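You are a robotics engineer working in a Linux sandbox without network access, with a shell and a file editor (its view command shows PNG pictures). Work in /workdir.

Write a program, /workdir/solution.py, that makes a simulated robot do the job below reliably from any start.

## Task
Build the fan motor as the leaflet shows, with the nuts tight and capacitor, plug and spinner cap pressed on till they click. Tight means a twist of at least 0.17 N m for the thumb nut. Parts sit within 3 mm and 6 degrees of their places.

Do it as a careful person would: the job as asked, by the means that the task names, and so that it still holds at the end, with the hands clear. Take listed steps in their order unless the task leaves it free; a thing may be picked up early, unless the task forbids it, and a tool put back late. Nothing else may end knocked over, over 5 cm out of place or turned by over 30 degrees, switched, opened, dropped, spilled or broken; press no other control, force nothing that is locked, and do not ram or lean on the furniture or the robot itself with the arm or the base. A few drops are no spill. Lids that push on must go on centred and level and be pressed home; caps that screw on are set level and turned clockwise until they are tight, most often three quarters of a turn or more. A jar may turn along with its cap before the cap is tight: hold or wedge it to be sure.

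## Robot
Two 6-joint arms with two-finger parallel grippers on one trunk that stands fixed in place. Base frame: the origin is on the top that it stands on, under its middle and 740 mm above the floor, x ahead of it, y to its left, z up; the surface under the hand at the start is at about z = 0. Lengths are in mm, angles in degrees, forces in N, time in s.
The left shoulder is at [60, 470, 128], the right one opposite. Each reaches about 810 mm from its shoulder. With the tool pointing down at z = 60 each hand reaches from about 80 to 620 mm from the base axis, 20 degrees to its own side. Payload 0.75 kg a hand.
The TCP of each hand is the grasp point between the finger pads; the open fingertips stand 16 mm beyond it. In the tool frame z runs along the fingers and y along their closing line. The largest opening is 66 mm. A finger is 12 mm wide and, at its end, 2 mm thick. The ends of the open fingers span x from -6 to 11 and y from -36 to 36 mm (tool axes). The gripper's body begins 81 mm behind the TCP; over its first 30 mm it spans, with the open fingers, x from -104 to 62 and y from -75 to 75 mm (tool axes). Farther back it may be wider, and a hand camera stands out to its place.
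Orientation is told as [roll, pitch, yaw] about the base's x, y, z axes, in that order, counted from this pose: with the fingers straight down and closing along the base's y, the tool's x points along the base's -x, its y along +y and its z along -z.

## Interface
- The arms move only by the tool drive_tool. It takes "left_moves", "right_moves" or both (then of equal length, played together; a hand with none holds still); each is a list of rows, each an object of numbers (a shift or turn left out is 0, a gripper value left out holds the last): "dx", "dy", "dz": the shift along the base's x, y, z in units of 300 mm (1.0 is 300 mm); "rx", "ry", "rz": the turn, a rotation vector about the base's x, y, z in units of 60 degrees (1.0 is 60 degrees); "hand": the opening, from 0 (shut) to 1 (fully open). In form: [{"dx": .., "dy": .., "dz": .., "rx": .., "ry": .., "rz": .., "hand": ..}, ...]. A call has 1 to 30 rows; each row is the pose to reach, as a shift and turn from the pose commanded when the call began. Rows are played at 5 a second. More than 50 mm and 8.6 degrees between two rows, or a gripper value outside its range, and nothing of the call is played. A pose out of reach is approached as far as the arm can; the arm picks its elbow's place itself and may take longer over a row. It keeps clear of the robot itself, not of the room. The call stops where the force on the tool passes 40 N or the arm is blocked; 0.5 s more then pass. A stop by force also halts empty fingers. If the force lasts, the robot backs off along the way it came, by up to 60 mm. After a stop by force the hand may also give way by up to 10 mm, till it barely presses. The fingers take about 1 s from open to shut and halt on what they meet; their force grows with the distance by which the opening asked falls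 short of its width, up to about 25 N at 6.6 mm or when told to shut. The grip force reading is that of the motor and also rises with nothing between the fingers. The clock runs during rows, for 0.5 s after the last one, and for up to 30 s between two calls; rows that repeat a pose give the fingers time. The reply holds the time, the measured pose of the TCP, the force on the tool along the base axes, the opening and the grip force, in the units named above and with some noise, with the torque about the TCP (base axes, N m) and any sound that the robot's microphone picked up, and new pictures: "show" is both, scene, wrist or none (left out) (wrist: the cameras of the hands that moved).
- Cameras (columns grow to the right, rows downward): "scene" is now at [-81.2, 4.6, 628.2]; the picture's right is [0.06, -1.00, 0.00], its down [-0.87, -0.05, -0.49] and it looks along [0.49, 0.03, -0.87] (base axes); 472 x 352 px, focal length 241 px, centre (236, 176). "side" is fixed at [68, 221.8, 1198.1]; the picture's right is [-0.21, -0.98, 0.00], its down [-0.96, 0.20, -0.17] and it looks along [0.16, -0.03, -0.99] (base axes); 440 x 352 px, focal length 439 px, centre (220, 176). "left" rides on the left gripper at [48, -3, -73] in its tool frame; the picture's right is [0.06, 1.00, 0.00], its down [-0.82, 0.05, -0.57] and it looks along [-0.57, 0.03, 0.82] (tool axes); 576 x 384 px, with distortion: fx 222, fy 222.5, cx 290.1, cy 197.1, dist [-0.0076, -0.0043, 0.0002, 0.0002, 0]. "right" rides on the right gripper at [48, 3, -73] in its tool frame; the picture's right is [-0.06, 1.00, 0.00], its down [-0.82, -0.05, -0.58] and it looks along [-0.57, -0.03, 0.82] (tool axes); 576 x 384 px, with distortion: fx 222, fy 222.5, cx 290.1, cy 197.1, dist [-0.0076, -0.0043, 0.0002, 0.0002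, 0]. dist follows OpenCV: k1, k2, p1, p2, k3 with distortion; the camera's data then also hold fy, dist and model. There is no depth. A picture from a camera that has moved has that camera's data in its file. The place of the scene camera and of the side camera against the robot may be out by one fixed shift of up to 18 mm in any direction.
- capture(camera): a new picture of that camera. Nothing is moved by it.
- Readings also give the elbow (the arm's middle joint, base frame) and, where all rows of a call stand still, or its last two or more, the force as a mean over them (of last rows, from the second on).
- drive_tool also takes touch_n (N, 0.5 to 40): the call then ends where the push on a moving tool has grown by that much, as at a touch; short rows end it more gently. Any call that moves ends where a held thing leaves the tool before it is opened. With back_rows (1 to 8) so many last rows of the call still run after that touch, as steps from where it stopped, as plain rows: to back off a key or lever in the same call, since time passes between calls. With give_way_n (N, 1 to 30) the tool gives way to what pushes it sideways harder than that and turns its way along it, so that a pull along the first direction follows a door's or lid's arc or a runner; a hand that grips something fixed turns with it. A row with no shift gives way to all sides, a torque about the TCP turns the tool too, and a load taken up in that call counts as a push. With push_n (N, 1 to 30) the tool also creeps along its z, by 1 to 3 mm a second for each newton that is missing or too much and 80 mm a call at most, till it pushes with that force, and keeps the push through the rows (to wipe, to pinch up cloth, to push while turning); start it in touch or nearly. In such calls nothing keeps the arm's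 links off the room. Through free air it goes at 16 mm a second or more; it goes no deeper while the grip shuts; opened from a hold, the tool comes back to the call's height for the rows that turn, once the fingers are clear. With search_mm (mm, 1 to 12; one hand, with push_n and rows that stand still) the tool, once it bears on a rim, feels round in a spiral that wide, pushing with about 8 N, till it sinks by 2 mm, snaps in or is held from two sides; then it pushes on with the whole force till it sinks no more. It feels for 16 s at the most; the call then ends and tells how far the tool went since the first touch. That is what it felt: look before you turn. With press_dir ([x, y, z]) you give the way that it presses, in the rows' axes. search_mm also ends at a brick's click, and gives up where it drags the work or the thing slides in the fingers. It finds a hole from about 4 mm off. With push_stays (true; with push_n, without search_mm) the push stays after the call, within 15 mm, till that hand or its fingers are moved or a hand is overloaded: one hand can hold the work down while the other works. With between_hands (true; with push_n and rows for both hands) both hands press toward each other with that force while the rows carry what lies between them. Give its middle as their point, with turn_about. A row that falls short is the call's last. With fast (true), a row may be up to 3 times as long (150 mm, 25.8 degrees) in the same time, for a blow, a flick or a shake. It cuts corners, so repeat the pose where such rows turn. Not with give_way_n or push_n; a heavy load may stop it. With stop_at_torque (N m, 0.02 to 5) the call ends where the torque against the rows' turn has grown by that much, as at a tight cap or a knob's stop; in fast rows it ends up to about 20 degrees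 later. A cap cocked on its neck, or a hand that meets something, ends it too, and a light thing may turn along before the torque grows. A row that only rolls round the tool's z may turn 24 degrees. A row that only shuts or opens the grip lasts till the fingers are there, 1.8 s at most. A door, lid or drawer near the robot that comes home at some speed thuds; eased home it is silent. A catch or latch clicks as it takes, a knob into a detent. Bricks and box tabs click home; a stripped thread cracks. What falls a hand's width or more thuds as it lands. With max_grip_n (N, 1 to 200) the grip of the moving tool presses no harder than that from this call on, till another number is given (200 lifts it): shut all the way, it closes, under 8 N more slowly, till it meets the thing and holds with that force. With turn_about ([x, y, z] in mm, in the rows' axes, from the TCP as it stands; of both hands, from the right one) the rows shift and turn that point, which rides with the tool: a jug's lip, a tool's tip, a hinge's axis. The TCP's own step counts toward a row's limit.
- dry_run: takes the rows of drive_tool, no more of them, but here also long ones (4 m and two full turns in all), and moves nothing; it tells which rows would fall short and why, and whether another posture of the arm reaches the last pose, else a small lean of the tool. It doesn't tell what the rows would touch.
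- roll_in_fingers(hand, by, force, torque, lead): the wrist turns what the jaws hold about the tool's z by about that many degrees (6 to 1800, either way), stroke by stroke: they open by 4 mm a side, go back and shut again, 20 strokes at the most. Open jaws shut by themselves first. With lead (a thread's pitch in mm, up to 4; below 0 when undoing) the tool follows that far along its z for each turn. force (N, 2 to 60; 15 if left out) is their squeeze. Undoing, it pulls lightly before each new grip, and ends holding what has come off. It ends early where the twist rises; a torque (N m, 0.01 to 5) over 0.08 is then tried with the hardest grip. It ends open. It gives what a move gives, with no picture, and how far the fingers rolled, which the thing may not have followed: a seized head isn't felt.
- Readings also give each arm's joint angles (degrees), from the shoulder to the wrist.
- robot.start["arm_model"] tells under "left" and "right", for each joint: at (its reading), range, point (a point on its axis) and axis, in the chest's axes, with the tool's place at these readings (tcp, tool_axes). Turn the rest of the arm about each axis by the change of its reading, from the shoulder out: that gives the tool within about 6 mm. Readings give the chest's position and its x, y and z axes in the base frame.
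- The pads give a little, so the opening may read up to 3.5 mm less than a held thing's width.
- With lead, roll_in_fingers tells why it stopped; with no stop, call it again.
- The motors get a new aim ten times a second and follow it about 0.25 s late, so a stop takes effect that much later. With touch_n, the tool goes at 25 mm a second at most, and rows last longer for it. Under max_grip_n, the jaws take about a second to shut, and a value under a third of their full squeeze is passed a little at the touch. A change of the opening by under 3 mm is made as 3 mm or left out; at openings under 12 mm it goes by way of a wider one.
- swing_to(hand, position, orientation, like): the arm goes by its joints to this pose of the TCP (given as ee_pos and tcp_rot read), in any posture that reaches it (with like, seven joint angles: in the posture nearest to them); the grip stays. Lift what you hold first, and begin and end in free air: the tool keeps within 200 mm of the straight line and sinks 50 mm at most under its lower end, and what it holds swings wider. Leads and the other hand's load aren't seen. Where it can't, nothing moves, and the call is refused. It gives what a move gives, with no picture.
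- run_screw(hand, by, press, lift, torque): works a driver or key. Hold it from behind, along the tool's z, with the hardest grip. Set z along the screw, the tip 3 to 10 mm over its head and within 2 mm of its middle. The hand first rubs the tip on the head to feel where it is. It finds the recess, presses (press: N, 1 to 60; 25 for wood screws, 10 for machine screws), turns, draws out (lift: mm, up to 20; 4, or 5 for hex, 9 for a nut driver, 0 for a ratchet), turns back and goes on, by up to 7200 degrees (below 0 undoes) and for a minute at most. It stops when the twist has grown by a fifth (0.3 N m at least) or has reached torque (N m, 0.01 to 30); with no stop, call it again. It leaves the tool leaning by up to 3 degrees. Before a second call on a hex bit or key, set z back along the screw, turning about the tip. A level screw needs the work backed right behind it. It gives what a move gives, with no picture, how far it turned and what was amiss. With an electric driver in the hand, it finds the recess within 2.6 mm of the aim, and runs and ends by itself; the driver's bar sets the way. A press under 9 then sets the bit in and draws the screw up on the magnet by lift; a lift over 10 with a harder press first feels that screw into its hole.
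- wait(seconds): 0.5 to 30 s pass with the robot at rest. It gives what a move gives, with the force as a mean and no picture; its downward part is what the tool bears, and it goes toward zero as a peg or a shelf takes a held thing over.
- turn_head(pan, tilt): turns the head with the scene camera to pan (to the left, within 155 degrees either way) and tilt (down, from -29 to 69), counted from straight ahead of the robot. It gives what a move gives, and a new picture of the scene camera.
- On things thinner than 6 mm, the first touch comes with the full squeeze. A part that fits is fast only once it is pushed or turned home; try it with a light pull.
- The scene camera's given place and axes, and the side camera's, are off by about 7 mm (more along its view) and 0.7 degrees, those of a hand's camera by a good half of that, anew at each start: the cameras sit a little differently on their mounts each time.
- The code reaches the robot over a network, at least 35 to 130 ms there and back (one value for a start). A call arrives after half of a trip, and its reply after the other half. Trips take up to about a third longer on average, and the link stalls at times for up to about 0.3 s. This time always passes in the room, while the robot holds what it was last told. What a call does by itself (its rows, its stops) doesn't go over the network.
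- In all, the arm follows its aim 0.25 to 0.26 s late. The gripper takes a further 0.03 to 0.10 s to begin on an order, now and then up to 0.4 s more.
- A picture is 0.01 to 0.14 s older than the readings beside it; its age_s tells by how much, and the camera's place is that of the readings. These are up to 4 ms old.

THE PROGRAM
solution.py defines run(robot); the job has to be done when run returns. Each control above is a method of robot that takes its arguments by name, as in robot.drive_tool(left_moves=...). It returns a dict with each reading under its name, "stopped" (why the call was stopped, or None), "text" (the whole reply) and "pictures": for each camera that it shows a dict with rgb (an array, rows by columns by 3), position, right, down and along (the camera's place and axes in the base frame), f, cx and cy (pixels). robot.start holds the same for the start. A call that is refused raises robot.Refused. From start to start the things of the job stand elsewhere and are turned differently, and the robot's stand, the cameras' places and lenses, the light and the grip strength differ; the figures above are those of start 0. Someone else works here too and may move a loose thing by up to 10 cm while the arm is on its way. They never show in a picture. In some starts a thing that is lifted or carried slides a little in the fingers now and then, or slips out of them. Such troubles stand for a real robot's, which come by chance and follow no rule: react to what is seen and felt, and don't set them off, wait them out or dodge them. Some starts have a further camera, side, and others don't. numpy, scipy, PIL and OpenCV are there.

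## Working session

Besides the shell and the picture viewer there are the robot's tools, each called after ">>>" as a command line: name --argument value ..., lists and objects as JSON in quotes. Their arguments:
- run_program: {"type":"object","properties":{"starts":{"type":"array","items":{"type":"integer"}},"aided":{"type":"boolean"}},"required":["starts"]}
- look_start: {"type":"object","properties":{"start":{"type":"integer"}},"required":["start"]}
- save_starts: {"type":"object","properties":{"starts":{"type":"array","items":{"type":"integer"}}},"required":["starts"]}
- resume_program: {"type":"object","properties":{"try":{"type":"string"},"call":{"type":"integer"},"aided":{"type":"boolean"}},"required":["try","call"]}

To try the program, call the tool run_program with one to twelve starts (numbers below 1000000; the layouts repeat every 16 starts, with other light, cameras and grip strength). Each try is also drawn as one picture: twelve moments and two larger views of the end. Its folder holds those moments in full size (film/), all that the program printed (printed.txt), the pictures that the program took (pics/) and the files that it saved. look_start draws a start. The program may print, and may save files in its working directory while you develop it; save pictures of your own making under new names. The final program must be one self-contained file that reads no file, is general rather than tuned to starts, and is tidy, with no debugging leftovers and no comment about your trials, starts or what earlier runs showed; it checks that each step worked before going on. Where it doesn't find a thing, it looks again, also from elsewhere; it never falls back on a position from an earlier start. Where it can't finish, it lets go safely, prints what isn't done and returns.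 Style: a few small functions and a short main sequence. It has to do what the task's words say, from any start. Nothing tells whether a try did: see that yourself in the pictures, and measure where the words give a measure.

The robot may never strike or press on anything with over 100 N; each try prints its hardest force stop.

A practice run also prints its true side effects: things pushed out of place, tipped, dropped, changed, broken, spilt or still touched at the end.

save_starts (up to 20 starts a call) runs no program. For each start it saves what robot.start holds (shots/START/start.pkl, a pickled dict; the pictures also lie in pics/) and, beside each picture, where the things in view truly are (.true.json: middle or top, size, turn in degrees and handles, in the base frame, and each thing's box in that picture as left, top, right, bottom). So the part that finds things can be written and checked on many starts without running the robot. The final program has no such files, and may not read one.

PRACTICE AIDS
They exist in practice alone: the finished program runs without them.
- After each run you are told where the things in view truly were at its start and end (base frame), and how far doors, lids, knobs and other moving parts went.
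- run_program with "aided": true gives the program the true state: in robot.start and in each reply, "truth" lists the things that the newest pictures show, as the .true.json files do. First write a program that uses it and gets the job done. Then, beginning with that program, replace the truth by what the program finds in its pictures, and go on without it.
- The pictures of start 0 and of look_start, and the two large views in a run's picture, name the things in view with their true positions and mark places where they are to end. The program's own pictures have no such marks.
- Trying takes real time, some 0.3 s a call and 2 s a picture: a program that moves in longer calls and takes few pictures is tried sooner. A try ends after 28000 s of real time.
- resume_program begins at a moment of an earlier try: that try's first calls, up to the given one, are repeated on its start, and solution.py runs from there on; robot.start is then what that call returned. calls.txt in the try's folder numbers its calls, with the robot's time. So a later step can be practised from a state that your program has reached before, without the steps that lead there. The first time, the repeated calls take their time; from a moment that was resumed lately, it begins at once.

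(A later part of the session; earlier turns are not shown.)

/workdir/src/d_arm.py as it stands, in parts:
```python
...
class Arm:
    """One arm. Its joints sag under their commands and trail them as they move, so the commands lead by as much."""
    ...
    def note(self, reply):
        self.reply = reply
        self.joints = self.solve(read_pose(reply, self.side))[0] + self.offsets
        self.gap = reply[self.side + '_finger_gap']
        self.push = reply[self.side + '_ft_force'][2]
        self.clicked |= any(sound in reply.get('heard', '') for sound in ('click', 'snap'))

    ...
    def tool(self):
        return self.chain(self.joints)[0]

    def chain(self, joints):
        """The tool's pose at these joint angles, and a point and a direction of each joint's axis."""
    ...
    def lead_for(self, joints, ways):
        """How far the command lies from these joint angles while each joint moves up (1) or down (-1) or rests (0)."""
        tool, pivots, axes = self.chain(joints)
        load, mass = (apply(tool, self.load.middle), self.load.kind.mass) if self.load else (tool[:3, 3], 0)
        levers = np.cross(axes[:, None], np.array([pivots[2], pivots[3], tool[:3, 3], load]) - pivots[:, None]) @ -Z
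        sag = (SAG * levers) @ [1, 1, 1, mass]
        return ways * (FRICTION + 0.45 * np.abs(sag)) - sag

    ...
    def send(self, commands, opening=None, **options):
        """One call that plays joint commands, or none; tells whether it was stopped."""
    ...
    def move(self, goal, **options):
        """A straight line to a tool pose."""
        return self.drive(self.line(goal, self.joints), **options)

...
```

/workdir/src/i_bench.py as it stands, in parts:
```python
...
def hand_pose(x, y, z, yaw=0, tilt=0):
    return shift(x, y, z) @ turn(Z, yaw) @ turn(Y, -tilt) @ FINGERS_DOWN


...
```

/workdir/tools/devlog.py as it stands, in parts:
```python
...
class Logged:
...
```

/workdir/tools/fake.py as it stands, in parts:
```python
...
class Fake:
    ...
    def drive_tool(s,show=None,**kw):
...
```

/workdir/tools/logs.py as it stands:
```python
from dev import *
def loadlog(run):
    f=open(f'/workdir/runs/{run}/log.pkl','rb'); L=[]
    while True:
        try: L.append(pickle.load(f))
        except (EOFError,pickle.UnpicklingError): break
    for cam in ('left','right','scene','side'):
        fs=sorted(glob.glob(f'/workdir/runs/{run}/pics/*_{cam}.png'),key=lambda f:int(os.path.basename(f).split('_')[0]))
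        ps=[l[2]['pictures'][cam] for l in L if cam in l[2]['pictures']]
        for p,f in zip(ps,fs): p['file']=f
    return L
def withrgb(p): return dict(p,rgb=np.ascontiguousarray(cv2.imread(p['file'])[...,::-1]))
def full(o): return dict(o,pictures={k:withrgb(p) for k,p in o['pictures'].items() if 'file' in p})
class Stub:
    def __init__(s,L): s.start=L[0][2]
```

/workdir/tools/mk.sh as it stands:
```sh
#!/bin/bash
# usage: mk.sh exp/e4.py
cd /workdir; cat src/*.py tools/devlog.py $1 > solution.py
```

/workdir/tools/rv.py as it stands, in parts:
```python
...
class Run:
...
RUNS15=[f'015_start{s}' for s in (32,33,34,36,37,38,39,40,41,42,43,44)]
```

```bash
cd /workdir; ls runs | tail -15; grep -E "ROLLED|STEP 1[0-4]|SEEN thumb|STOP" runs/015_start36/dev.txt | cut -c1-330 | sed -n 1,50p; ls runs/015_start36 | grep -v "^d_" ; cat tools/rv.py
```

```text
014_start26
014_start29
014_start30
015_start32
015_start33
015_start34
015_start36
015_start37
015_start38
015_start39
015_start40
015_start41
015_start42
015_start43
015_start44
[369 934s] STEP 10 thumb nut cpu 93
[383 961s]  SEEN thumb nut released at 4.6 [0.96 0.95 0.91] [ 0.33  4.4  -0.    4.9  -1.5   0.73] OFF TRUE [ 5.5 -5.4  6.4] tilt 0
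[389 1021s]   ROLLED [0.09 1.77 2.72] roll -46 gap 32.8 None None 900.0 TRUE [ 5.6 -1.6  4.4] tilt 0
[390 1049s]    STOP the arm was blocked (hand on something outside); the commanded pose is now the measured one
[390 1049s]   ROLLED [ 8.08 -8.5   3.87] roll 15 gap 53.0 the arm was blocked (hand on something outside); the commanded pose is now the measured one None 280.0 TRUE [ 5.6 -1.6  3.4] tilt 0
[392 1052s]  SEEN thumb nut released at 0.0 [0.91] [ 1.   -1.12  0.11 -2.2   2.03 -0.14] sits TRUE [ 3.7 -0.6  2.4] tilt 0
[398 1122s]   ROLLED [-1.43  0.27  3.56] roll 17 gap 35.9 None None 900.0 TRUE [ 5.  -1.4  0.5] tilt 0
[399 1157s]    STOP the twist at the wrist rose to the torque asked for
[399 1157s]   ROLLED [1.62 7.81 0.5 ] roll -62 gap 53.4 the twist at the wrist rose to the torque asked for None 189.0 TRUE [ 5.  -1.4 -0.5] tilt 0
[401 1160s]  SEEN thumb nut released at 0.0 [0.9] [ 0.08 -0.7  -0.06  1.69  0.29  0.65] sits TRUE [ 5.  -0.7  0.4] tilt 0
[401 1160s] STEP 11 thumb nut cpu 96
[434 1239s]  SEEN thumb nut released at 5.1 [1.   1.03 0.97] [-3.12 -0.41  0.24  1.79  1.99 -0.17] OFF TRUE [4.1 2.4 4.6] tilt 0
[440 1341s]   ROLLED [ 2.42  1.37 -1.38] roll -23 gap 65.8 None None 900.0 TRUE [ 4.8 -0.5  2.8] tilt 0
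[441 1363s]    STOP the grip shut on nothing
[441 1363s]   ROLLED [  2.23 -19.11   4.54] roll -123 gap 0.0 the grip shut on nothing None 80.0 TRUE [ 4.8 -0.5  2.8] tilt 0
[443 1367s]  SEEN thumb nut released at 0.0 [1.11] [-0.41  1.86  0.11 -0.46 -0.68  0.01] sits TRUE [6.5 0.3 3.2] tilt 0
[450 1436s]   ROLLED [ 0.03 -3.57  2.25] roll -120 gap 35.9 None None 900.0 TRUE [ 4.6 -0.2  0.3] tilt 0
[451 1557s]    STOP the twist at the wrist rose to the torque asked for
[451 1557s]   ROLLED [-0.53 -0.14  7.07] roll -79 gap 66.0 the twist at the wrist rose to the torque asked for None 391.0 TRUE [ 4.6 -0.2 -0.7] tilt 0
[453 1560s]  SEEN thumb nut released at 0.0 [0.99] [-0.08 -0.01 -0.17 -0.65 -2.62  0.47] sits TRUE [ 4.5  0.3 -0.6] tilt 0
[453 1560s] STEP 12 thumb nut cpu 104
[489 1644s]  SEEN thumb nut released at 5.3 [1.   1.03 0.99] [ 0.87  1.94  0.29 -0.03 -1.01 -0.03] OFF TRUE [4.7 2.5 5. ] tilt 0
[496 1666s]    STOP the arm was blocked (hand on something outside); the commanded pose is now the measured one
[496 1666s]   ROLLED [ 7.92 -7.6   5.88] roll -149 gap 53.0 the arm was blocked (hand on something outside); the commanded pose is now the measured one None 100.0 TRUE [ 4.  -0.4  5.3] tilt 0
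[498 1669s]  SEEN thumb nut released at 0.0 [0.93 0.91 0.88] [ 2.53 -1.59  0.24 -0.54 -0.08 -0.23] OFF TRUE [ 6.8 -1.8  5.1] tilt 0
[504 1739s]   ROLLED [-0.99 -0.    8.74] roll -131 gap 66.0 None None 325.0 TRUE [ 4.2 -0.3  4.3] tilt 0
[505 1802s]   ROLLED [-3.04  0.45  5.4 ] roll -130 gap 32.8 None None 900.0 TRUE [ 4.2 -0.3  2.3] tilt 0
[506 1863s]   ROLLED [-2.41  0.24  1.48] roll -128 gap 32.8 None None 900.0 TRUE [ 4.2 -0.3 -0.7] tilt 0
[507 1909s]    STOP the twist at the wrist rose to the torque asked for
[507 1909s]   ROLLED [-0.48  0.01  3.73] roll -77 gap 66.0 the twist at the wrist rose to the torque asked for None 153.0 TRUE [ 4.2 -0.3 -0.7] tilt 0
[509 1912s]  SEEN thumb nut released at 0.0 [1.06] [ 0.43 -0.1  -0.2  -2.06  0.32 -1.03] sits TRUE [ 4.1  0.  -0. ] tilt 0
[509 1912s] STEP 13 thumb nut cpu 115
[549 2004s]  SEEN thumb nut released at 4.1 [0.91 0.92 0.85] [-0.94  2.57  0.19 -2.1  -1.08 -0.11] OFF TRUE [ 1.8 -2.9  5. ] tilt 0
[554 2064s]   ROLLED [0.13 0.82 5.83] roll -113 gap 34.9 None None 900.0 TRUE [ 4.6 -1.8  3.2] tilt 0
[555 2123s]   ROLLED [-0.39  1.42  2.22] roll -110 gap 32.8 None None 900.0 TRUE [ 4.6 -1.8  0.2] tilt 0
[556 2192s]    STOP the twist at the wrist rose to the torque asked for
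[556 2192s]   ROLLED [-0.31  2.9  10.34] roll -123 gap 66.0 the twist at the wrist rose to the torque asked for None 369.0 TRUE [ 4.6 -1.8 -0.8] tilt 0
[558 2194s]  SEEN thumb nut released at 0.0 [1.05] [ 0.02 -0.25 -0.11  1.09  0.76 -0.74] sits TRUE [ 4.9 -1.8 -0.3] tilt 0
[558 2194s] STEP 14 plug cpu 122
calls.txt
cp_121_s3.z
cp_163_s4.z
cp_187_s5.z
cp_227_s6.z
cp_286_s7.z
cp_307_s8.z
cp_351_s9.z
cp_369_s10.z
cp_401_s11.z
cp_453_s12.z
cp_509_s13.z
cp_558_s14.z
cp_61_s0.z
cp_648_s15.z
cp_714_s16.z
cp_730_s17.z
cp_757_s18.z
cp_79_s1.z
cp_98_s2.z
dev.txt
film
film.png
log.pkl
pics
printed.txt
solution.py
# replay of a full run: views at given calls with the calibration of a checkpoint
from logs import *
import zlib,re
class Run:
    def __init__(s,run):
        s.run=run; s.L=loadlog(run); s.lines=open(f'/workdir/runs/{run}/dev.txt').read().split('\n')
        s.cps=sorted((int(f.split('/')[-1].split('_')[1]),f) for f in glob.glob(f'/workdir/runs/{run}/cp_*') if os.path.getsize(f))
    def bench(s,n):
        f=[f for m,f in s.cps if m<=n][-1]; return restored(Stub(s.L),[st.kind for st in STEPS],f)[0]
    def view(s,n,bench=None,side=None):
        b=bench or s.bench(n); o=s.L[n][2]; side=side or list(o['pictures'])[0]; a=b.left if side=='left' else b.right
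        m=n
        while side+'_ee_pos' not in s.L[m][2]: m-=1
        a.note(s.L[m][2]); v=View(a,withrgb(o['pictures'][side])); v.n=n; v.bench=b; return v
    def truth(s,n,name):
        T=s.L[n][2].get('truth') or []; T=T.get('things',[]) if isinstance(T,dict) else T
        return [t for t in T if name in t.get('name',t.get('what',''))]
    def grep(s,pat): return [(int(l[1:].split()[0]),l) for l in s.lines if l.startswith('[') and re.search(pat,l)]
RUNS15=[f'015_start{s}' for s in (32,33,34,36,37,38,39,40,41,42,43,44)]
```

```bash
cd /workdir; cat runs/015_start36/printed.txt | head -40; tail -5 runs/015_start36/calls.txt; cat tools/ed.py; cat src/a_geom.py | grep -E "^def |^class |^[A-Z_, ]+ =" 
```

```text
step 18 bad [] cpu 154
788 2608.7 s drive_tool
789 2610.0 s drive_tool
790 2611.8 s drive_tool
791 2617.2 s drive_tool
792 2617.9 s drive_tool
def sub(p,*pairs):
    p='/workdir/'+p; s=open(p).read()
    for a,b in pairs:
        assert s.count(a)==1,(p,a,s.count(a)); s=s.replace(a,b)
    open(p,'w').write(s)
def cut(p,a,b,new):
    p='/workdir/'+p; s=open(p).read(); assert s.count(a)==1,(p,a,s.count(a)); i=s.index(a); j=s.index(b,i+1) if b else len(s)
    open(p,'w').write(s[:i]+new+s[j:])
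class Unfinished(Exception):
class Mishap(Exception):
X, Y, Z = np.eye(3)
def turn(axis, degrees):
def shift(x=0.0, y=0.0, z=0.0):
def pose(rotation=np.eye(3), position=(0, 0, 0)):
def inverse(p):
def apply(p, points):
def unit(v):
def nudged(p, step):
def difference(a, b):
def twist(points, axes, at):
def angle_between(a, b):
def stiffness(mm, degrees, axes=np.eye(4), lever=(0, 0, 0)):
def aimed(eye, target):
def spread_directions(count):
def onto(a, b):
```

```bash
cd /workdir; cp -r src src_old7; cat > exp/e12.py <<'EOF'

def run(robot):
    r = Logged(robot); a = Arm(r, 'left')
    a.move(hand_pose(300, 150, 200))
    def show(tag):
        print(tag, 't %.1f' % r.t, a.joints.round(2), a.tool[:3, 3].round(1), 'tq', a.reply['left_wrist_torque'], 'gap', a.gap, a.reply['stopped'])
    def roll(to, step, wrap, **kw):
        c = a.joints + a.lead; n = int(abs(to - c[5]) / step) + 1
        cmds = [np.r_[c[:5], v] for v in np.linspace(c[5], to, n + 1)[1:]]
        if wrap:
            return a.send(cmds, **kw)
        z = a.chain(c - a.offsets)[0][:3, 2]
        rows = [dict(zip(('rx', 'ry', 'rz'), (-z * (q[5] - c[5]) / 60).tolist())) for q in cmds]
        a.note(r.drive_tool(left_moves=rows, **kw)); a.lead = cmds[-1] - a.joints
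        if a.reply['stopped']: a.lead = a.lead_for(a.joints, 0)
    show('start')
    for tag, args, kw in (('to+', (165, 22, True), {}), ('wrap-', (-165, 22, True), {}), ('nowrap+', (165, 22, False), {}), ('nowrap- tq.1', (-165, 23, False), dict(stop_at_torque=0.1)),
                          ('wrap+', (165, 23, True), {}), ('wrap- tq.05', (-165, 23, True), dict(stop_at_torque=0.05)), ('wrap+', (165, 23, True), {}), ('slow', (120, 2, True), dict(stop_at_torque=0.05)),
                          ('wrap- tq.03', (-165, 23, True), dict(stop_at_torque=0.03)), ('wrap+', (165, 23, True), {}), ('wrap-', (-165, 23, True), {}), ('wrap+', (165, 23, True), {})):
        try:
            roll(*args, **kw); show(tag)
        except robot.Refused as e:
            print(tag, 'REFUSED', e)
EOF
bash tools/mk.sh exp/e12.py
```

```text
(no output)
```

>>> run_program --starts '[0]' --aided true

```text
start 0: the program ran to its end; ended at 45 s after 13 calls; force stops 0; side effects: none; picture: runs/016_start0/film.png
truly, at the start (base frame, mm): motor bearing middle [335.0, -163.0, 17.0], turned -141.0 degrees; stator yoke middle [187.0, 283.0, 13.0], turned 146.0 degrees; red wound pole middle [444.0, 149.0, 26.0], turned -32.0 degrees; yellow wound pole middle [318.0, -324.0, 26.0], turned -176.0 degrees; red wound pole middle [172.0, -84.0, 26.0], turned -23.0 degrees; yellow wound pole middle [159.0, 16.0, 26.0], turned 40.0 degrees; rotor middle [487.0, -215.0, 71.0], turned 118.0 degrees; brass spacer middle [252.0, 72.0, 17.0], turned 73.0 degrees; motor bearing middle [415.0, 72.0, 5.0], turned 11.0 degrees; front end shield middle [401.0, 283.0, 19.0], turned 63.0 degrees; drive collar middle [480.0, -298.0, 5.0], turned -21.0 degrees; fan impeller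 middle [407.0, 558.0, 13.0], turned 11.0 degrees; thumb nut middle [171.0, 77.0, 8.0], turned 36.0 degrees; thumb nut middle [249.0, 137.0, 18.0], turned 157.0 degrees; thumb nut middle [138.0, 135.0, 8.0], turned -25.0 degrees; thumb nut middle [203.0, 134.0, 8.0], turned 96.0 degrees
truly, at the end (base frame, mm): motor bearing middle [335.0, -163.0, 17.0], turned -141.0 degrees; stator yoke middle [187.0, 283.0, 13.0], turned 146.0 degrees; red wound pole middle [444.0, 149.0, 26.0], turned -32.0 degrees; yellow wound pole middle [318.0, -324.0, 26.0], turned -176.0 degrees; red wound pole middle [172.0, -84.0, 26.0], turned -23.0 degrees; yellow wound pole middle [159.0, 16.0, 26.0], turned 40.0 degrees; rotor middle [487.0, -215.0, 71.0], turned 118.0 degrees; brass spacer middle [252.0, 72.0, 17.0], turned 73.0 degrees; motor bearing middle [415.0, 72.0, 5.0], turned 11.0 degrees; front end shield middle [401.0, 283.0, 19.0], turned 63.0 degrees; drive collar middle [480.0, -298.0, 5.0], turned -21.0 degrees; fan impeller middle [407.0, 558.0, 13.0], turned 11.0 degrees; thumb nut middle [171.0, 77.0, 8.0], turned 36.0 degrees; thumb nut middle [249.0, 137.0, 18.0], turned 157.0 degrees; thumb nut middle [138.0, 135.0, 8.0], turned -25.0 degrees; thumb nut middle [203.0, 134.0, 8.0], turned 96.0 degrees
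start t 1.8 [53.32  8.34 85.46 -0.02 86.56 53.12] [299.3 148.8 196.6] tq [0.08, 0.02, -0.01] gap 66.1 None
to+ t 3.6 [ 53.38   8.29  85.63   0.09  86.52 164.68] [298.3 148.8 196.1] tq [0.04, 0.0, -0.01] gap 66.1 None
wrap- t 7.4 [  53.36    8.04   85.67    0.03   86.38 -164.24] [298.6 149.  197.6] tq [0.07, 0.06, 0.0] gap 66.1 None
nowrap+ t 11.2 [ 53.36   7.96  85.82   0.1   86.25 164.56] [298.3 149.  197.4] tq [0.11, 0.1, 0.0] gap 66.1 None
nowrap- tq.1 t 14.8 [  53.32    7.81   85.94    0.     86.25 -164.48] [298.4 149.9 197.8] tq [-0.01, -0.07, 0.02] gap 66.1 None
wrap+ t 18.4 [ 53.33   7.74  85.93   0.17  86.47 164.42] [297.4 150.2 198.3] tq [0.07, 0.09, 0.03] gap 66.1 None
wrap- tq.05 t 22.0 [  53.28    7.69   85.91    0.02   86.08 -164.52] [298.9 149.6 198.8] tq [0.04, 0.02, 0.01] gap 66.1 None
wrap+ t 25.6 [ 53.27   7.63  85.9    0.25  86.34 164.15] [297.8 149.9 199.3] tq [0.14, 0.04, 0.01] gap 66.1 None
slow t 30.8 [ 53.26   7.56  85.89   0.21  86.31 120.34] [298.  150.  199.8] tq [0.05, 0.03, -0.01] gap 66.1 None
wrap- tq.03 t 34.0 [  53.33    7.52   85.99    0.09   86.06 -164.48] [298.2 149.6 199.6] tq [0.04, -0.02, 0.03] gap 66.1 None
wrap+ t 37.6 [ 53.37   7.51  85.84   0.11  86.26 164.47] [297.8 149.5 200.4] tq [0.04, 0.0, -0.02] gap 66.1 None
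wrap- t 41.3 [  53.38    7.47   85.86   -0.01   86.26 -164.42] [298.  149.8 200.6] tq [-0.1, -0.05, -0.02] gap 66.1 None
wrap+ t 44.9 [ 53.35   7.48  85.82   0.18  86.43 164.24] [297.4 149.9 200.7] tq [0.03, 0.07, 0.02] gap 66.1 None
```

```bash
cd /workdir; for s in 32 33 34 36 37 38 39 40 41 42 43 44; do echo "== $s"; awk '/STEP/{st=$4} /guide rotor/ && st>=16 {print st, $0}' runs/015_start$s/dev.txt | sed 's/TRUE.*//' | cut -c1-140 | awk '!seen[$1]++' ; grep -E "MISHAP|mishap" runs/015_start$s/dev.txt | grep -E "slipped|no longer" | cut -c1-120; done
```

```text
== 32
16 [677 2552s]    guide rotor share 0.33 len 154 [-0.07 -0.01  0.01  0.74  0.87  0.  ] lean 0.6 
17 [695 2596s]    guide rotor share 0.17 len 70 [-0.07 -0.04  0.    1.38 -0.96  0.  ] lean 1.2 
[650 2480s] MISHAP the drive collar slipped out of the fingers [ 396.54 -177.14   81.17]
== 33
== 34
== 36
16 [722 2494s]    guide rotor share 0.34 len 177 [-0.06 -0.04 -0.    1.49 -0.16 -0.  ] lean 0.6 
17 [741 2539s]    guide rotor share 0.25 len 41 [-0.01 -0.   -0.    0.02 -0.14 -0.  ] lean 0.8 
18 [768 2583s]    guide rotor share 0.19 len 45 [-0.05 -0.01  0.    0.31 -0.83  0.01] lean 1.7 
== 37
[164 499s] MISHAP the yellow pole slipped out of the fingers [ 460.21 -163.76   55.74]
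== 38
[120 453s]   mishap the stator yoke slipped out of the fingers
[120 453s] MISHAP the stator yoke slipped out of the fingers [237.24 320.54 156.42]
[502 1132s] MISHAP the rotor is no longer where it was [260.59 281.7   71.  ]
[711 1805s] MISHAP the thumb nut slipped out of the fingers [358.73 170.21 136.99]
== 39
[785 2754s] MISHAP the plug is no longer where it was [285.1  318.15  16.04]
== 40
[248 703s] MISHAP the yellow pole is no longer where it was [179.87  -0.67  13.97]
== 41
16 [889 3014s]    guide rotor share 0.36 len 168 [ 0.08  0.08  0.    0.62  0.16 -0.01] lean 1.0 
17 [944 3175s]    guide rotor share 0.00 len 0 [0. 0. 0. 0. 0. 0.] lean 1.3 
18 [977 3252s]    guide rotor share 0.34 len 12 [-0.03 -0.04 -0.    0.63 -0.41 -0.  ] lean 1.7 
[236 658s] MISHAP the yellow pole slipped out of the fingers [ 105.8  -288.22  138.15]
[338 849s] MISHAP the yellow pole slipped out of the fingers [126.13 113.96  46.79]
[375 945s] MISHAP the yellow pole slipped out of the fingers [128.96  88.11  58.62]
[384 974s] MISHAP the rotor slipped out of the fingers [ 100.07 -163.9   107.35]
[559 1333s]   mishap the thumb nut slipped out of the fingers
[559 1333s] MISHAP the thumb nut slipped out of the fingers [287.68 -76.25 107.92]
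[910 3058s]   mishap the impeller slipped out of the fingers
[910 3058s] MISHAP the impeller slipped out of the fingers [265.82 554.11 176.72]
[926 3113s]   mishap the impeller slipped out of the fingers
[926 3113s] MISHAP the impeller slipped out of the fingers [266.54 553.52 184.26]
== 42
16 [877 3281s]    guide rotor share 0.36 len 187 [ 0.36 -0.   -0.03  1.28  0.21  0.01] lean 1.3 
17 [900 3331s]    guide rotor share 0.00 len 0 [0. 0. 0. 0. 0. 0.] lean 1.5 
18 [944 3437s]    guide rotor share 0.21 len 65 [ 0.13  0.11  0.   -0.11  1.19  0.  ] lean 2.5 
[678 2882s] MISHAP the plug is no longer where it was [254.2  -47.23  29.95]
[684 2911s] MISHAP the plug is no longer where it was [255.74 -47.55  29.95]
== 43
16 [738 3206s]    guide rotor share 0.32 len 197 [-0.11  0.05 -0.02 -0.3  -0.12 -0.01] lean 1.2 
17 [757 3248s]    guide rotor share 0.15 len 65 [-0.07 -0.04  0.    1.44 -1.13 -0.  ] lean 1.8 
18 [1053 3757s]    guide rotor share 0.17 len 81 [-0.03 -0.1   0.02  0.91 -0.25 -0.01] lean 8.5 
[70 324s] MISHAP the bearing is no longer where it was [ 363.26 -260.      4.01]
== 44
[217 607s]   mishap the yellow pole slipped out of the fingers
[217 607s] MISHAP the yellow pole slipped out of the fingers [115.82  96.03 188.01]
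[378 892s]   mishap the spacer slipped out of the fingers
[378 892s] MISHAP the spacer slipped out of the fingers [285.44 171.94 139.67]
[721 3218s] MISHAP the thumb nut slipped out of the fingers [359.83  83.55 138.92]
[833 3689s] MISHAP the thumb nut slipped out of the fingers [360.92  83.37 136.7 ]
[941 4139s] MISHAP the thumb nut slipped out of the fingers [359.57  83.21 137.53]
```

```bash
cd /workdir; cat > tools/u1.py <<'EOF'
from rv import *
for run in RUNS15:
    R=Run(run); last={}
    for n,(name,kw,o) in enumerate(R.L):
        T=o.get('truth') or []; T=T.get('things',[]) if isinstance(T,dict) else T
        for t in T:
            c=t.get('centre',t.get('top')); nm=t.get('name',t.get('what'))
            last[(nm, int(c[2]>60) if 'bearing' in nm else 0)]=np.array(c),t.get('tilt')
    y=last.get(('stator yoke',0)); b=last.get(('motor bearing',0))
    if y is None: continue
    print(run, *[f"{k[0][-8:]} {(v[0]-y[0]*[1,1,0]).round(1)}" for k,v in last.items() if np.linalg.norm((v[0]-y[0])[:2])<8 and k[0]!='stator yoke'])
EOF
python3 tools/u1.py
```

```text
015_start32  bearing [ 1.  0. 29.] rotor [ 1.  0. 95.] s spacer [ 1.  0. 77.] d shield [ 1.  0. 85.] e collar [  1.   0. 122.]  bearing [ 1.  0. 89.]
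015_start33
015_start34  bearing [ 1.  0. 29.] rotor [ 1.  0. 95.] s spacer [ 1.  1. 77.] d shield [ 1.  0. 85.]  bearing [ 1.  0. 89.]
015_start36  bearing [ 2.  0. 29.] rotor [ 1.  0. 95.] s spacer [ 1.  0. 77.] d shield [ 1.  0. 85.] e collar [  1.   0. 122.]  bearing [ 2.  0. 89.]
015_start37  bearing [ 1.  0. 29.]
015_start38  bearing [ 0.  1. 29.] rotor [ 0.  1. 95.] s spacer [ 0.  1. 77.] d shield [ 0.  0. 85.]  bearing [ 0.  1. 89.]
015_start39  bearing [ 0.  0. 29.] rotor [-1.  0. 95.] s spacer [-1.  0. 77.] d shield [ 0.  0. 85.]  bearing [-1.  0. 89.]
015_start40  bearing [ 1.  1. 29.] rotor [ 1.  0. 95.]  bearing [ -1.   1. 164.]
015_start41  bearing [-1.  0. 29.] rotor [-1.  0. 95.] s spacer [-1.  0. 77.] d shield [ 0.  0. 85.] e collar [ -1.   0. 122.]  bearing [-1.  0. 89.]
015_start42  bearing [ 0. -1. 29.] rotor [ 0.  0. 95.] s spacer [ 0.  0. 77.] d shield [ 1. -1. 85.] e collar [  0.   0. 122.]  bearing [ 0.  0. 89.]
015_start43  bearing [ 1.  0. 29.] rotor [ 1.  0. 95.] s spacer [ 1.  0. 77.] d shield [ 0.  0. 85.] e collar [  1.   0. 122.]  bearing [ 1.  0. 89.]
015_start44  bearing [ 1. -1. 29.] rotor [ 1. -1. 95.] d shield [ 1.  0. 85.] s spacer [ 1. -1. 77.]  bearing [ 1. -1. 89.]
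```

```bash
cd /workdir; for k in "spacer" "bearing" "drive collar" "impeller" "spinner cap" "rotor"; do echo "== $k"; for s in 32 33 34 36 37 38 39 40 41 42 43 44; do awk -v s=$s '/STEP/{st=$4} /SEEN|TAMPED/ && st>0 {print s, st, $0}' runs/015_start$s/dev.txt | grep -A1 "SEEN $k" | grep -E "SEEN $k|TAMPED" | sed -E 's/ +/ /g; s/released at/rel/; s/\[[0-9]+ [0-9]+s\]//' | cut -c1-150 | head -5; done; done
```

```text
== spacer
32 7  SEEN spacer rel -1.1 [0.89] [ 0.28 -0.85 -0.08 -1.32 -1.65 -0.28] sits TRUE [-2.4 0.5 -0.3] tilt 0
34 7  SEEN spacer rel -0.2 [ 0.6 0.54 0.23 -0.05] [ 1.27 -0.02 -0.09 -0.12 -10.55 -0.02] OFF TRUE [-0.2 1. -1.3] tilt 0
34 7  TAMPED -0.3
34 7  SEEN spacer rel 0.0 [ 0.73 0.66 0.02 -0.19] [ 1.66 0.6 -0.06 3.52 -12.01 -0.62] OFF TRUE [-0.5 -0. -1.1] tilt 0
34 7  TAMPED 0.1
34 7  SEEN spacer rel 0.0 [0.72] [-1.57 -0.42 0.01 -0.26 0.64 0.19] sits TRUE [ 2.4 0.5 -1.4] tilt 0
36 7  SEEN spacer rel 3.6 [ 0.63 0.59 -0.04 -0.06] [-0.99 0.6 -0. -0. -0.91 0.06] sits TRUE [ 3.6 -0.9 -0.2] tilt 0
38 7  SEEN spacer rel 4.6 [ 0.77 0.67 -0.02 -0.03] [-0.31 -0.91 0.05 2.25 -0.39 0.49] sits TRUE [-0.7 0.9 -0.4] tilt 0
39 7  SEEN spacer rel -1.5 [0.85] [ 0.32 -0.99 -0.06 -1.43 -1.77 0.77] sits TRUE [ 2.5 -0.1 -0.1] tilt 0
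41 7  SEEN spacer rel -1.5 [0.7] [ 0.36 -0.81 0.07 1.74 -0.53 0.08] sits TRUE [-2.4 2.8 -0.6] tilt 0
42 7  SEEN spacer rel 2.7 [0.68] [-0.24 -0.57 -0.04 0.84 0.8 0.03] sits TRUE [-2.7 4.3 -0.3] tilt 0
43 7  SEEN spacer rel -1.2 [0.64] [-1.18 0.53 -0.05 0.96 1.21 -0.36] sits TRUE [-3.8 -1.6 -0.1] tilt 0
44 7  SEEN spacer rel 5.3 [ 0.75 0.51 -0.24 -0.18] [-1.05 -1.1 -0.07 -9.33 4.04 0.01] OFF TRUE [-0.1 7.2 0.3] tilt 0
44 7  TAMPED 2.9
44 7  SEEN spacer rel 0.0 [ 0.79 0.75 -0.05 -0.16] [-0.72 -1.21 -0.07 -8.17 3.88 -0.09] OFF TRUE [ 0.3 6.2 -0. ] tilt 0
44 7  TAMPED 2.6
44 7  SEEN spacer rel 0.0 [ 0.71 0.67 -0.02 -0.11] [-0.84 -0.87 -0.03 -7.32 3.58 0.07] OFF TRUE [-0.4 6.9 -0.1] tilt 0
== bearing
32 8  SEEN bearing rel 0.9 [0.89] [ 0.34 -0.6 0.16 0.82 3.62 0.94] sits TRUE [-0.8 0.1 -0.5] tilt 0
34 8  SEEN bearing rel 1.1 [0.87] [-0.83 -0.51 0.07 -0.84 -0.62 -0.64] sits TRUE [ 0.9 0.5 -1. ] tilt 0
36 8  SEEN bearing rel 0.6 [0.95] [-1.64 -0.19 0.27 0.32 1.46 -0.3 ] sits TRUE [ 4.9 -0.7 -0.2] tilt 0
38 8  SEEN bearing rel 1.0 [0.87] [ 0.21 0.07 0.11 -0.89 1.51 0.11] sits TRUE [-0.8 1.2 -0.5] tilt 0
39 8  SEEN bearing rel 0.7 [0.85] [-0.59 -0.24 -0.02 0.54 -2.31 -0.06] sits TRUE [ 2.3 -0.4 -0.4] tilt 0
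41 8  SEEN bearing rel 1.4 [0.91 0.9 0.17 0.29] [-2.37 -2.09 -0.29 -8.15 7.59 -0.34] OFF TRUE [-0.8 4.2 0.6] tilt 0
41 8  TAMPED -1.2
41 8  SEEN bearing rel 0.0 [0.92 0.96 0.06 0.36] [-2.1 -1.61 -0.28 -6.84 7.67 -0.18] OFF TRUE [-1.2 3.2 0.8] tilt 0
41 8  TAMPED -0.8
41 8  SEEN bearing rel 0.0 [0.95 0.96 0.18 0.39] [-2.49 -1.49 -0.36 -5.79 8.68 0.09] OFF TRUE [-0.7 3.3 0.9] tilt 0
42 8  SEEN bearing rel 0.8 [0.98] [ 0.03 -1.26 0.31 -0.79 0.64 0.48] sits TRUE [-2.3 4.7 -0.2] tilt 0
43 8  SEEN bearing rel -0.0 [0.9] [-1.86 0.64 0.15 -0.92 1.99 -0.71] sits TRUE [-3.4 -1.8 0.3] tilt 0
44 8  SEEN bearing rel 1.1 [0.75] [ 0.62 1.15 0.09 0.71 -0.76 -0.08] sits TRUE [-0.7 4.7 -0.4] tilt 0
== drive collar
32 16  SEEN drive collar rel 0.4 [0.79] [-0.23 -0.44 -0.02 1.63 -1.03 0.06] sits TRUE [-1.5 1. 0.7] tilt 1
36 16  SEEN drive collar rel -0.4 [0.73] [ 0.05 0.63 0.02 1.13 0.24 -0.31] sits TRUE [ 4.2 -0.1 1. ] tilt 1
41 16  SEEN drive collar rel 1.2 [0.73] [ 0.16 -0.5 0.08 2.14 1.52 0.18] sits TRUE [-1.6 2.9 0.1] tilt 1
42 16  SEEN drive collar rel 0.6 [0.95] [ 0.16 -0.32 -0.06 -1.87 -0.83 -0.23] sits TRUE [-3.4 4.1 -0.2] tilt 1
43 16  SEEN drive collar rel -0.5 [0.84] [-0.61 -0.65 -0.01 2.92 0.49 -0.35] sits TRUE [-3.5 -1.2 1.1] tilt 1
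== impeller
36 17  SEEN impeller rel 1.5 [0.73] [-0.15 0.85 0.39 -1.9 0.16 3. ] sits TRUE [-12.6 -13.2 0.2] tilt 2
41 17  SEEN impeller rel 2.9 [0.76] [-0.24 -0.02 0.94 -1.36 0.54 -0.57] sits TRUE [-13.8 3.9 -18.6] tilt 2
42 17  SEEN impeller rel 3.3 [0.82 0.88 0.45] [-0.71 0.72 3.58 -1.2 -1.77 -3.5 ] OFF TRUE [-21.4 -6.1 -3.4] tilt 1
42 17  TAMPED 1.7
42 17  SEEN impeller rel 0.0 [0.81] [ 0.02 -0.41 0.85 -2.95 -0.63 -3.86] sits TRUE [-21.2 -5.6 -0.5] tilt 0
43 17  SEEN impeller rel 0.0 [0.15 0.26 0.04] [ 7.83 2.92 -2.81 -9.81 2.12 5.57] OFF TRUE [ 8.6 5.7 -26.3] tilt 30
== spinner cap
36 18  SEEN spinner cap rel 0.3 [1.04 1.02 0.85] [ 3.33 1.25 -0.09 -0.32 1.74 0.35] OFF TRUE [ -0.9 -11.8 -25.9] tilt 1
41 18  SEEN spinner cap rel 0.5 [1.03 0.99 0.76] [-2.76 3.12 -0.19 -1.28 -0.87 0.22] OFF TRUE [ -8. 13.7 -24.9] tilt 2
42 18  SEEN spinner cap rel -0.7 [1.1 1.07 0.57] [ 3.48 -0.59 0.3 -1.25 -4.33 -0.91] OFF TRUE [-26.9 -3.8 -24.6] tilt 1
42 18  TAMPED 0.2
42 18  SEEN spinner cap rel 0.0 [-0.29 0.01 -0.08] [ -7.71 -10.88 0.59 13.71 -10.53 -0.55] OFF TRUE [-16.3 11.2 -25.5] tilt 1
43 18  SEEN spinner cap rel -12.3 [0.28 0.44 0.23] [ -1.33 -2.01 -11.82 -12.01 -8.57 -0.87] OFF TRUE [-14.2 14.7 -30.5] tilt 1
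== rotor
32 6  SEEN rotor rel 4.1 [0.54 0.54 0.33 0.48] [ 0.81 -0.53 -0.15 -0.26 -0.2 0.7 ] sits TRUE [-1.2 0.9 -0.2] tilt 0
32 6  TAMPED 0.9
32 6  SEEN rotor rel 0.0 [0.55] [ 1.9 -0.82 -0.11 -0.33 -0.77 0.72] sits TRUE [-1.6 1. -0.2] tilt 0
33 6  SEEN rotor rel 3.7 [0.15 0.24 0.26 0.37] [-2.64 1.23 11.33 13.14 8.96 -0.06] OFF TRUE [ -0.2 -11.9 5. ] tilt 32
34 6  SEEN rotor rel 4.1 [0.59 0.55 0.36 0.54] [ 2.55 -0.13 -0.09 -0.06 -1.17 0.31] sits TRUE [ 1.2 1. -1. ] tilt 0
34 6  TAMPED -0.4
34 6  SEEN rotor rel 0.0 [0.62] [ 1.81 -0.26 -0.1 -0.01 -0.71 0.84] sits TRUE [ 1.5 1.4 -0.8] tilt 0
36 6  SEEN rotor rel 2.2 [0.58] [ 1.66 -1.98 -0.14 -3.01 -1.68 -0.25] sits TRUE [ 5.9 -3.5 -0.6] tilt 0
36 6  TAMPED 0.6
36 6  SEEN rotor rel 0.0 [0.64 0.67 0.44 0.64] [ 2.43 -2.66 -0.05 -1.2 -0.82 -0.37] OFF TRUE [ 3.9 -0.7 -0.5] tilt 0
36 6  TAMPED 1.0
36 6  SEEN rotor rel 0.0 [0.68] [ 1.82 -1.47 -0.07 -0.51 -0.46 0.22] sits TRUE [ 4.1 -0.9 -0.5] tilt 0
38 6  SEEN rotor rel 4.0 [0.52 0.65 0.49 0.59] [-1.16 1.09 3.76 8.87 -0.96 -2.41] OFF TRUE [0.9 3.1 5.7] tilt 8
38 6  TAMPED 8.7
38 6  SEEN rotor rel 0.0 [0.62 0.68 0.39 0.62] [-2.66 -2.45 1.02 1.63 3.39 -1.34] OFF TRUE [-0.1 -2.4 6.8] tilt 9
38 6  TAMPED 8.9
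38 6  SEEN rotor rel 0.0 [0.52] [-0.44 -2.05 -0.03 3.96 1.08 -0.88] sits TRUE [2.7 0. 8.2] tilt 9
39 6  SEEN rotor rel 4.0 [0.62 0.63 0.38 0.54] [ 0.15 0.6 -0.13 0.32 0.66 -0.09] sits TRUE [ 2.9 -1.6 -0.2] tilt 0
39 6  TAMPED -0.5
39 6  SEEN rotor rel 0.0 [0.59 0.61 0.38 0.55] [ 2.7 -1.46 -0.09 -0.6 -0.63 0.91] OFF TRUE [ 1.9 -0.4 -0.1] tilt 0
39 6  TAMPED -0.0
39 6  SEEN rotor rel 0.0 [0.52] [ 2.17 -0.39 -0.08 -0.27 -0.64 0.09] sits TRUE [ 2.8 -0.9 -0.2] tilt 0
40 6  SEEN rotor rel 3.6 [0.71 0.67 0.46 0.61] [ 2.61 -5.96 0.07 -3.5 -1.36 -0.56] OFF TRUE [ 1.7 -4.2 7.5] tilt 7
41 6  SEEN rotor rel 3.0 [0.74] [-0.71 0.89 -0.16 0.24 0.1 0.74] sits TRUE [-1.6 1.9 -0.6] tilt 0
41 6  TAMPED -1.6
41 6  SEEN rotor rel 0.0 [0.74] [-0.54 0.97 -0.14 0.07 0.16 1.03] sits TRUE [-1.5 1.8 -0.5] tilt 0
42 6  SEEN rotor rel -0.5 [0.6] [ 0.86 0.67 -0.02 0.14 -0.2 0.39] sits TRUE [-3.8 2.8 -1.3] tilt 0
42 6  TAMPED -0.3
42 6  SEEN rotor rel 0.0 [0.58] [-0.78 0.21 -0.09 -0.16 0.59 -0.29] sits TRUE [-2.2 2.8 -1.2] tilt 0
43 6  SEEN rotor rel 1.9 [0.57 0.57 0.36 0.53] [ 1.72 -3.05 -0.09 -1.79 -0.73 1.52] OFF TRUE [-4.5 -1.1 0. ] tilt 0
43 6  TAMPED 1.0
43 6  SEEN rotor rel 0.0 [0.62] [ 2.52 -1.51 -0.05 -1.05 -1.22 -0.19] sits TRUE [-4. -1.2 -0.1] tilt 0
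44 6  SEEN rotor rel 4.0 [0.59 0.58 0.47 0.54] [-1.62 -3.9 -0.07 -3.87 0.83 -0.22] OFF TRUE [ 0.8 3. -0.1] tilt 0
44 6  TAMPED -7.8
44 6  SEEN rotor rel 0.0 [0.6] [-0.44 -2.92 -0.03 -0.53 0.51 -0.09] sits TRUE [ 0.3 6.2 -0.3] tilt 0
```

```bash
cd /workdir; for k in "bearing" "stator yoke" "red pole" "yellow pole" "rotor" "spacer" "end shield" "thumb nut" "plug" "capacitor" "drive collar" "impeller" "spinner cap"; do echo -n "$k: "; for s in 32 33 34 36 37 38 39 40 41 42 43 44; do grep "PECK $k" runs/015_start$s/dev.txt | awk '{if ($0 ~ / IN/) printf "I"; else printf "b"}'; echo -n " "; done; echo; done; for s in 32 34 36 38 39 41 42 43 44; do awk '/STEP/{st=$4} /guide rotor/ && st<10 {print st, $0}' runs/015_start$s/dev.txt | sed -E 's/ +/ /g; s/guide rotor//' | cut -c1-140 | awk '!seen[$1]++'; done
```

```text
bearing: II I II II I II II I II II II II 
stator yoke: I I I I I I I I I I I I 
red pole: II II II II II bIbbbbI II bIbI bbbbII bII II II 
yellow pole: II II bII II IbI II II bbbII Ibbbbbbbbbb IbI bII IbI 
rotor: I bbbbbbbI I I  bbbIbbbbbbbbbbI I I I I I I 
spacer: bI  I I  I bI  I I I I 
end shield: I  I I  I I  I I I I 
thumb nut: IIIbI  Ibbbbbbbbbbbbbbbbbbbb IIII  bIbbbbbbbbbbbbbbbbbbbb IIbII  IIbIII IIIbbI IIII IIII 
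plug: bbbbbbI   bbbbbbI   bbbbIbbbbbbbbbbbbbbbbbbbb   bbbbbbbbbbbbI bbbbbI  
capacitor: bbbbbI   bbbbI     I bI bI  
drive collar: I   I     I I I  
impeller: bbbbbbbbbbbbbbbbbbbbbbbbbbbbbbbbbbbbbbbb   I     I I bbbbbbbbbbbbbbbbbbbbbbbbbbbbbbbbbbbbI  
spinner cap:    bbI     bbbbbbbI bbbbI I  
7 [272 714s]  share 0.29 len 411 [-0.1 -0.06 0.02 -0.59 -0.38 0. ] lean 1.5 TRUE [-1. -0.4 -0.3] tilt 0
8 [319 816s]  share 0.34 len 279 [-0.26 0.3 -0.2 0.13 -0.04 -0.02] lean 1.7 TRUE [-0.2 -0.5 -0.2] tilt 0
7 [309 826s]  share 0.33 len 344 [ 0.19 0.28 -0.07 0.29 0.06 -0. ] lean 0.7 TRUE [ 1.4 1. -0.9] tilt 0
8 [370 938s]  share 0.37 len 274 [-0.21 -0.13 0.09 0.44 -0.35 0.01] lean 1.2 TRUE [ 0.4 -0.1 -0.4] tilt 0
7 [297 783s]  share 0.34 len 297 [-0.15 0.07 -0.09 -0.24 -0.34 -0. ] lean 1.1 TRUE [ 4.4 -1.4 -0.6] tilt 0
8 [335 874s]  share 0.35 len 290 [ 0.04 -0.05 -0.05 -0.83 0.44 -0.02] lean 1.6 TRUE [ 3.9 -2.3 -0.5] tilt 0
7 [582 1304s]  share 0.42 len 337 [ 0.02 -0. 0.03 -0.57 -0.27 0. ] lean 0.4 TRUE [-0.8 -0.8 -0.1] tilt 0
8 [607 1352s]  share 0.41 len 398 [-0.29 -0.06 -0.16 0.44 -0.02 0. ] lean 0.4 TRUE [ 0. -0.2 -0.6] tilt 0
7 [341 895s]  share 0.33 len 401 [-0.5 -0.08 -0.02 -0.51 -0.19 0.01] lean 1.1 TRUE [ 3.1 -2.1 -0.1] tilt 0
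8 [387 998s]  share 0.35 len 294 [ 0.03 0.26 -0.06 0.36 0.47 -0.02] lean 0.4 TRUE [ 1.6 -0.7 0.1] tilt 0
7 [465 1161s]  share 0.46 len 345 [-0.07 -0.01 -0. -0.34 0.05 0.01] lean 0.3 TRUE [-1.8 1.5 -0.5] tilt 0
8 [488 1206s]  share 0.40 len 286 [0.22 0.17 0.01 0.33 0.41 0.01] lean 0.6 TRUE [-2.6 1.6 0.5] tilt 0
7 [339 907s]  share 0.38 len 300 [ 0.24 0.12 -0.08 -0.03 0.08 -0. ] lean 0.7 TRUE [-2.8 2.9 -0.2] tilt 0
8 [378 1001s]  share 0.33 len 299 [-0.21 0.33 -0.11 -0.52 0.09 0.01] lean 1.0 TRUE [-2.3 2.5 -0.4] tilt 0
7 [294 823s]  share 0.31 len 358 [ 0.13 -0.09 -0.05 0.21 0.28 0. ] lean 1.3 TRUE [-4.6 -1.2 0.1] tilt 0
8 [332 917s]  share 0.31 len 350 [ 0.06 -0.29 -0.03 0.15 0.46 0.01] lean 0.8 TRUE [-5. -0.8 0. ] tilt 0
7 [308 796s]  share 0.33 len 340 [ 0.07 -0.21 -0.03 -0.73 -0.53 0.01] lean 1.3 TRUE [0.4 5.9 0.2] tilt 0
8 [485 1290s]  share 0.37 len 293 [-0.03 -0.17 -0.02 -0.49 0.31 0.01] lean 1.7 TRUE [ 0.3 4.9 -0.3] tilt 0
```

```bash
cd /workdir; sed -n '/^def cast/,$p' src/b_solid.py
```

```text
def cast(points, triangles, camera):
    """For the ray from a camera to each point: the point's distance over that of the first triangle met (0 if
    there is none), and which triangle that is."""
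    ratio, which = np.zeros(len(points)), np.zeros(len(points), int)
    rays, corners = apply(inverse(camera), points), apply(inverse(camera), triangles)
    if not len(corners) or not len(points):
        return ratio, which
    spots, flat = rays[:, :2] / rays[:, 2:].clip(1), corners[..., :2] / corners[..., 2:].clip(1)
    low, high = flat.min(axis=1), flat.max(axis=1)
    a, b, c = corners.transpose(1, 0, 2)
    weights = np.stack([np.cross(b, c), np.cross(c, a), np.cross(a, b)])
    weights /= np.sum(weights[0] * a, axis=1)[:, None]
    count = int(np.sqrt(len(points) / 70)) + 1
    for column in np.array_split(np.argsort(spots[:, 0]), count):
        for tile in np.array_split(column[np.argsort(spots[column, 1])], count):
            near = np.flatnonzero(np.all((high >= spots[tile].min(axis=0)) & (low <= spots[tile].max(axis=0)), axis=1))
            if len(near):
                share = weights[:, near] @ rays[tile].T
                met = share.sum(axis=0) * (share.min(axis=0) > -1e-6)
                ratio[tile], which[tile] = met.max(axis=0), near[met.argmax(axis=0)]
    return ratio, which


def hidden(points, triangles, camera):
    return (cast(points, triangles, camera)[0] - 1) * np.linalg.norm(points - camera[:3, 3], axis=1) > 0.6


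class Solid:
    """The painted triangles of a thing, and points along its edges, about so many mm apart."""

    def __init__(self, skins, spacing=1.5):
        triangles, edges, paints = [], [], []
        for loops, names in skins:
            a, d = loops[:-1], loops[1:]
            b, c = np.roll(a, -1, axis=1), np.roll(d, -1, axis=1)
            paint = np.repeat([[PAINT[name]] for name in names], loops.shape[1], axis=1)
            triangles += [np.stack(t, axis=2).reshape(-1, 3, 3) for t in ((a, b, c), (a, c, d))]
            paints += [paint.ravel()] * 2
            face = np.dstack([unit(np.cross(c - a, d - b)), paint])
            edges.append(np.dstack([d, a, face, np.roll(face, 1, axis=1)]).reshape(-1, 14))
            first = 0 if np.allclose(loops[0], loops[-1]) else 1
            edges.append(np.dstack([a, b, face, np.roll(face, 1, axis=0)])[first:].reshape(-1, 14))
        triangles = np.concatenate(triangles)
        areas = np.cross(triangles[:, 1] - triangles[:, 0], triangles[:, 2] - triangles[:, 0]) / 2
        real = np.linalg.norm(areas, axis=1) > 1e-3
        self.triangles, self.areas, self.paints = triangles[real], areas[real], np.concatenate(paints)[real]
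        self.corners = np.unique(self.triangles.reshape(-1, 3).round(3), axis=0)
        self.middle = (self.corners.min(axis=0) + self.corners.max(axis=0)) / 2
        self.radius = np.linalg.norm(self.corners - self.middle, axis=1).max()
        self.sample_edges(np.concatenate(edges), spacing)
        self.sketches = {}

    def sample_edges(self, edges, spacing):
        """Each edge is given as its two ends, then the normal and paint of the face to its left and to its right."""
        length = np.linalg.norm(edges[:, 3:6] - edges[:, :3], axis=1)
        bend = np.sum(edges[:, 6:9] * edges[:, 10:13], axis=1)
        repainted = edges[:, 9] != edges[:, 13]
        faced = np.minimum(np.abs(edges[:, 6:9]).sum(1), np.abs(edges[:, 10:13]).sum(1)) > 0.5
        counts = np.rint(length / spacing).clip(1).astype(int) * ((length > 0.2) & faced & ((bend < 0.9995) | repainted))
        which = np.repeat(np.arange(len(edges)), counts)
        along = np.concatenate([(np.arange(n) + 0.5) / n for n in counts if n])[:, None]
        edges = edges[which]
        self.points = edges[:, :3] * (1 - along) + edges[:, 3:6] * along
        self.tangents = (edges[:, 3:6] - edges[:, :3]) / counts[which, None]
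        self.sides = np.stack([edges[:, 6:9], edges[:, 10:13]], axis=1)
        self.side_paints = edges[:, [9, 13]].astype(int)
        self.sharp = ((bend < 0.8) | repainted)[which]

    def front(self, at, eye):
        """Which triangles face the eye when the solid lies at this pose."""
        return np.sum(self.areas * (apply(inverse(at), eye) - self.triangles[:, 0]), axis=1) > 1e-3

    def facing(self, at, eye):
        return apply(at, self.triangles[self.front(at, eye)])

    def outline(self, at, camera, others=()):
        """The edge points that make lines in a camera's picture, and the paints to their left and right (-1 for
        whatever lies behind). Others are pairs of solid and pose that may hide it."""
        eye = camera[:3, 3]
        front = np.einsum('nij,nj->ni', self.sides, apply(inverse(at), eye) - self.points) > 0
        index = np.flatnonzero((front[:, 0] != front[:, 1]) | (self.sharp & front[:, 0]))
        cover = np.concatenate([solid.facing(where, eye) for solid, where in [(self, at), *others]])
        index = index[~hidden(apply(at, self.points[index]), cover, camera)]
        return index, np.where(front, self.side_paints, -1)[index]

    def scatter(self, weights, count):
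        """Points on the triangles, as many on each as its weight asks, and the triangle of each."""
        which = evenly(weights, count)
        return np.einsum('ni,nij->nj', RANDOM.dirichlet([1, 1, 1], count), self.triangles[which]), which

    def sketch(self, direction):
        """What shows from one of the DIRECTIONS: points on edges, their tangents, points on faces, the paints of
        these, then the length of the edges and the area of the faces."""
        if direction not in self.sketches:
            toward = DIRECTIONS[direction]
            camera = aimed(self.middle + toward * (150 + self.radius), self.middle)
            index, paints = self.outline(np.eye(4), camera)
            lengths = np.linalg.norm(np.cross(self.tangents[index], toward), axis=1)
            lengths *= np.where(paints[:, 0] == paints[:, 1], 0.5, 1)
            index = index[evenly(lengths, SKETCH)]
            areas = (self.areas @ toward).clip(0)
            spots, which = self.scatter(areas, 3 * SKETCH)
            seen = ~hidden(spots, self.facing(np.eye(4), camera[:3, 3]), camera)
            kept = evenly(seen, SKETCH)
            self.sketches[direction] = (np.float32([self.points[index], self.tangents[index], spots[kept]]),
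                                        self.paints[which[kept]], (lengths.sum(), areas.sum() * seen.mean()))
        return self.sketches[direction]


def evenly(weights, count):
    """So many indices, each about as often as its weight asks."""
    total = np.cumsum(weights)
    return np.searchsorted(total, (np.arange(count) + 0.5) / count * total[-1])
```

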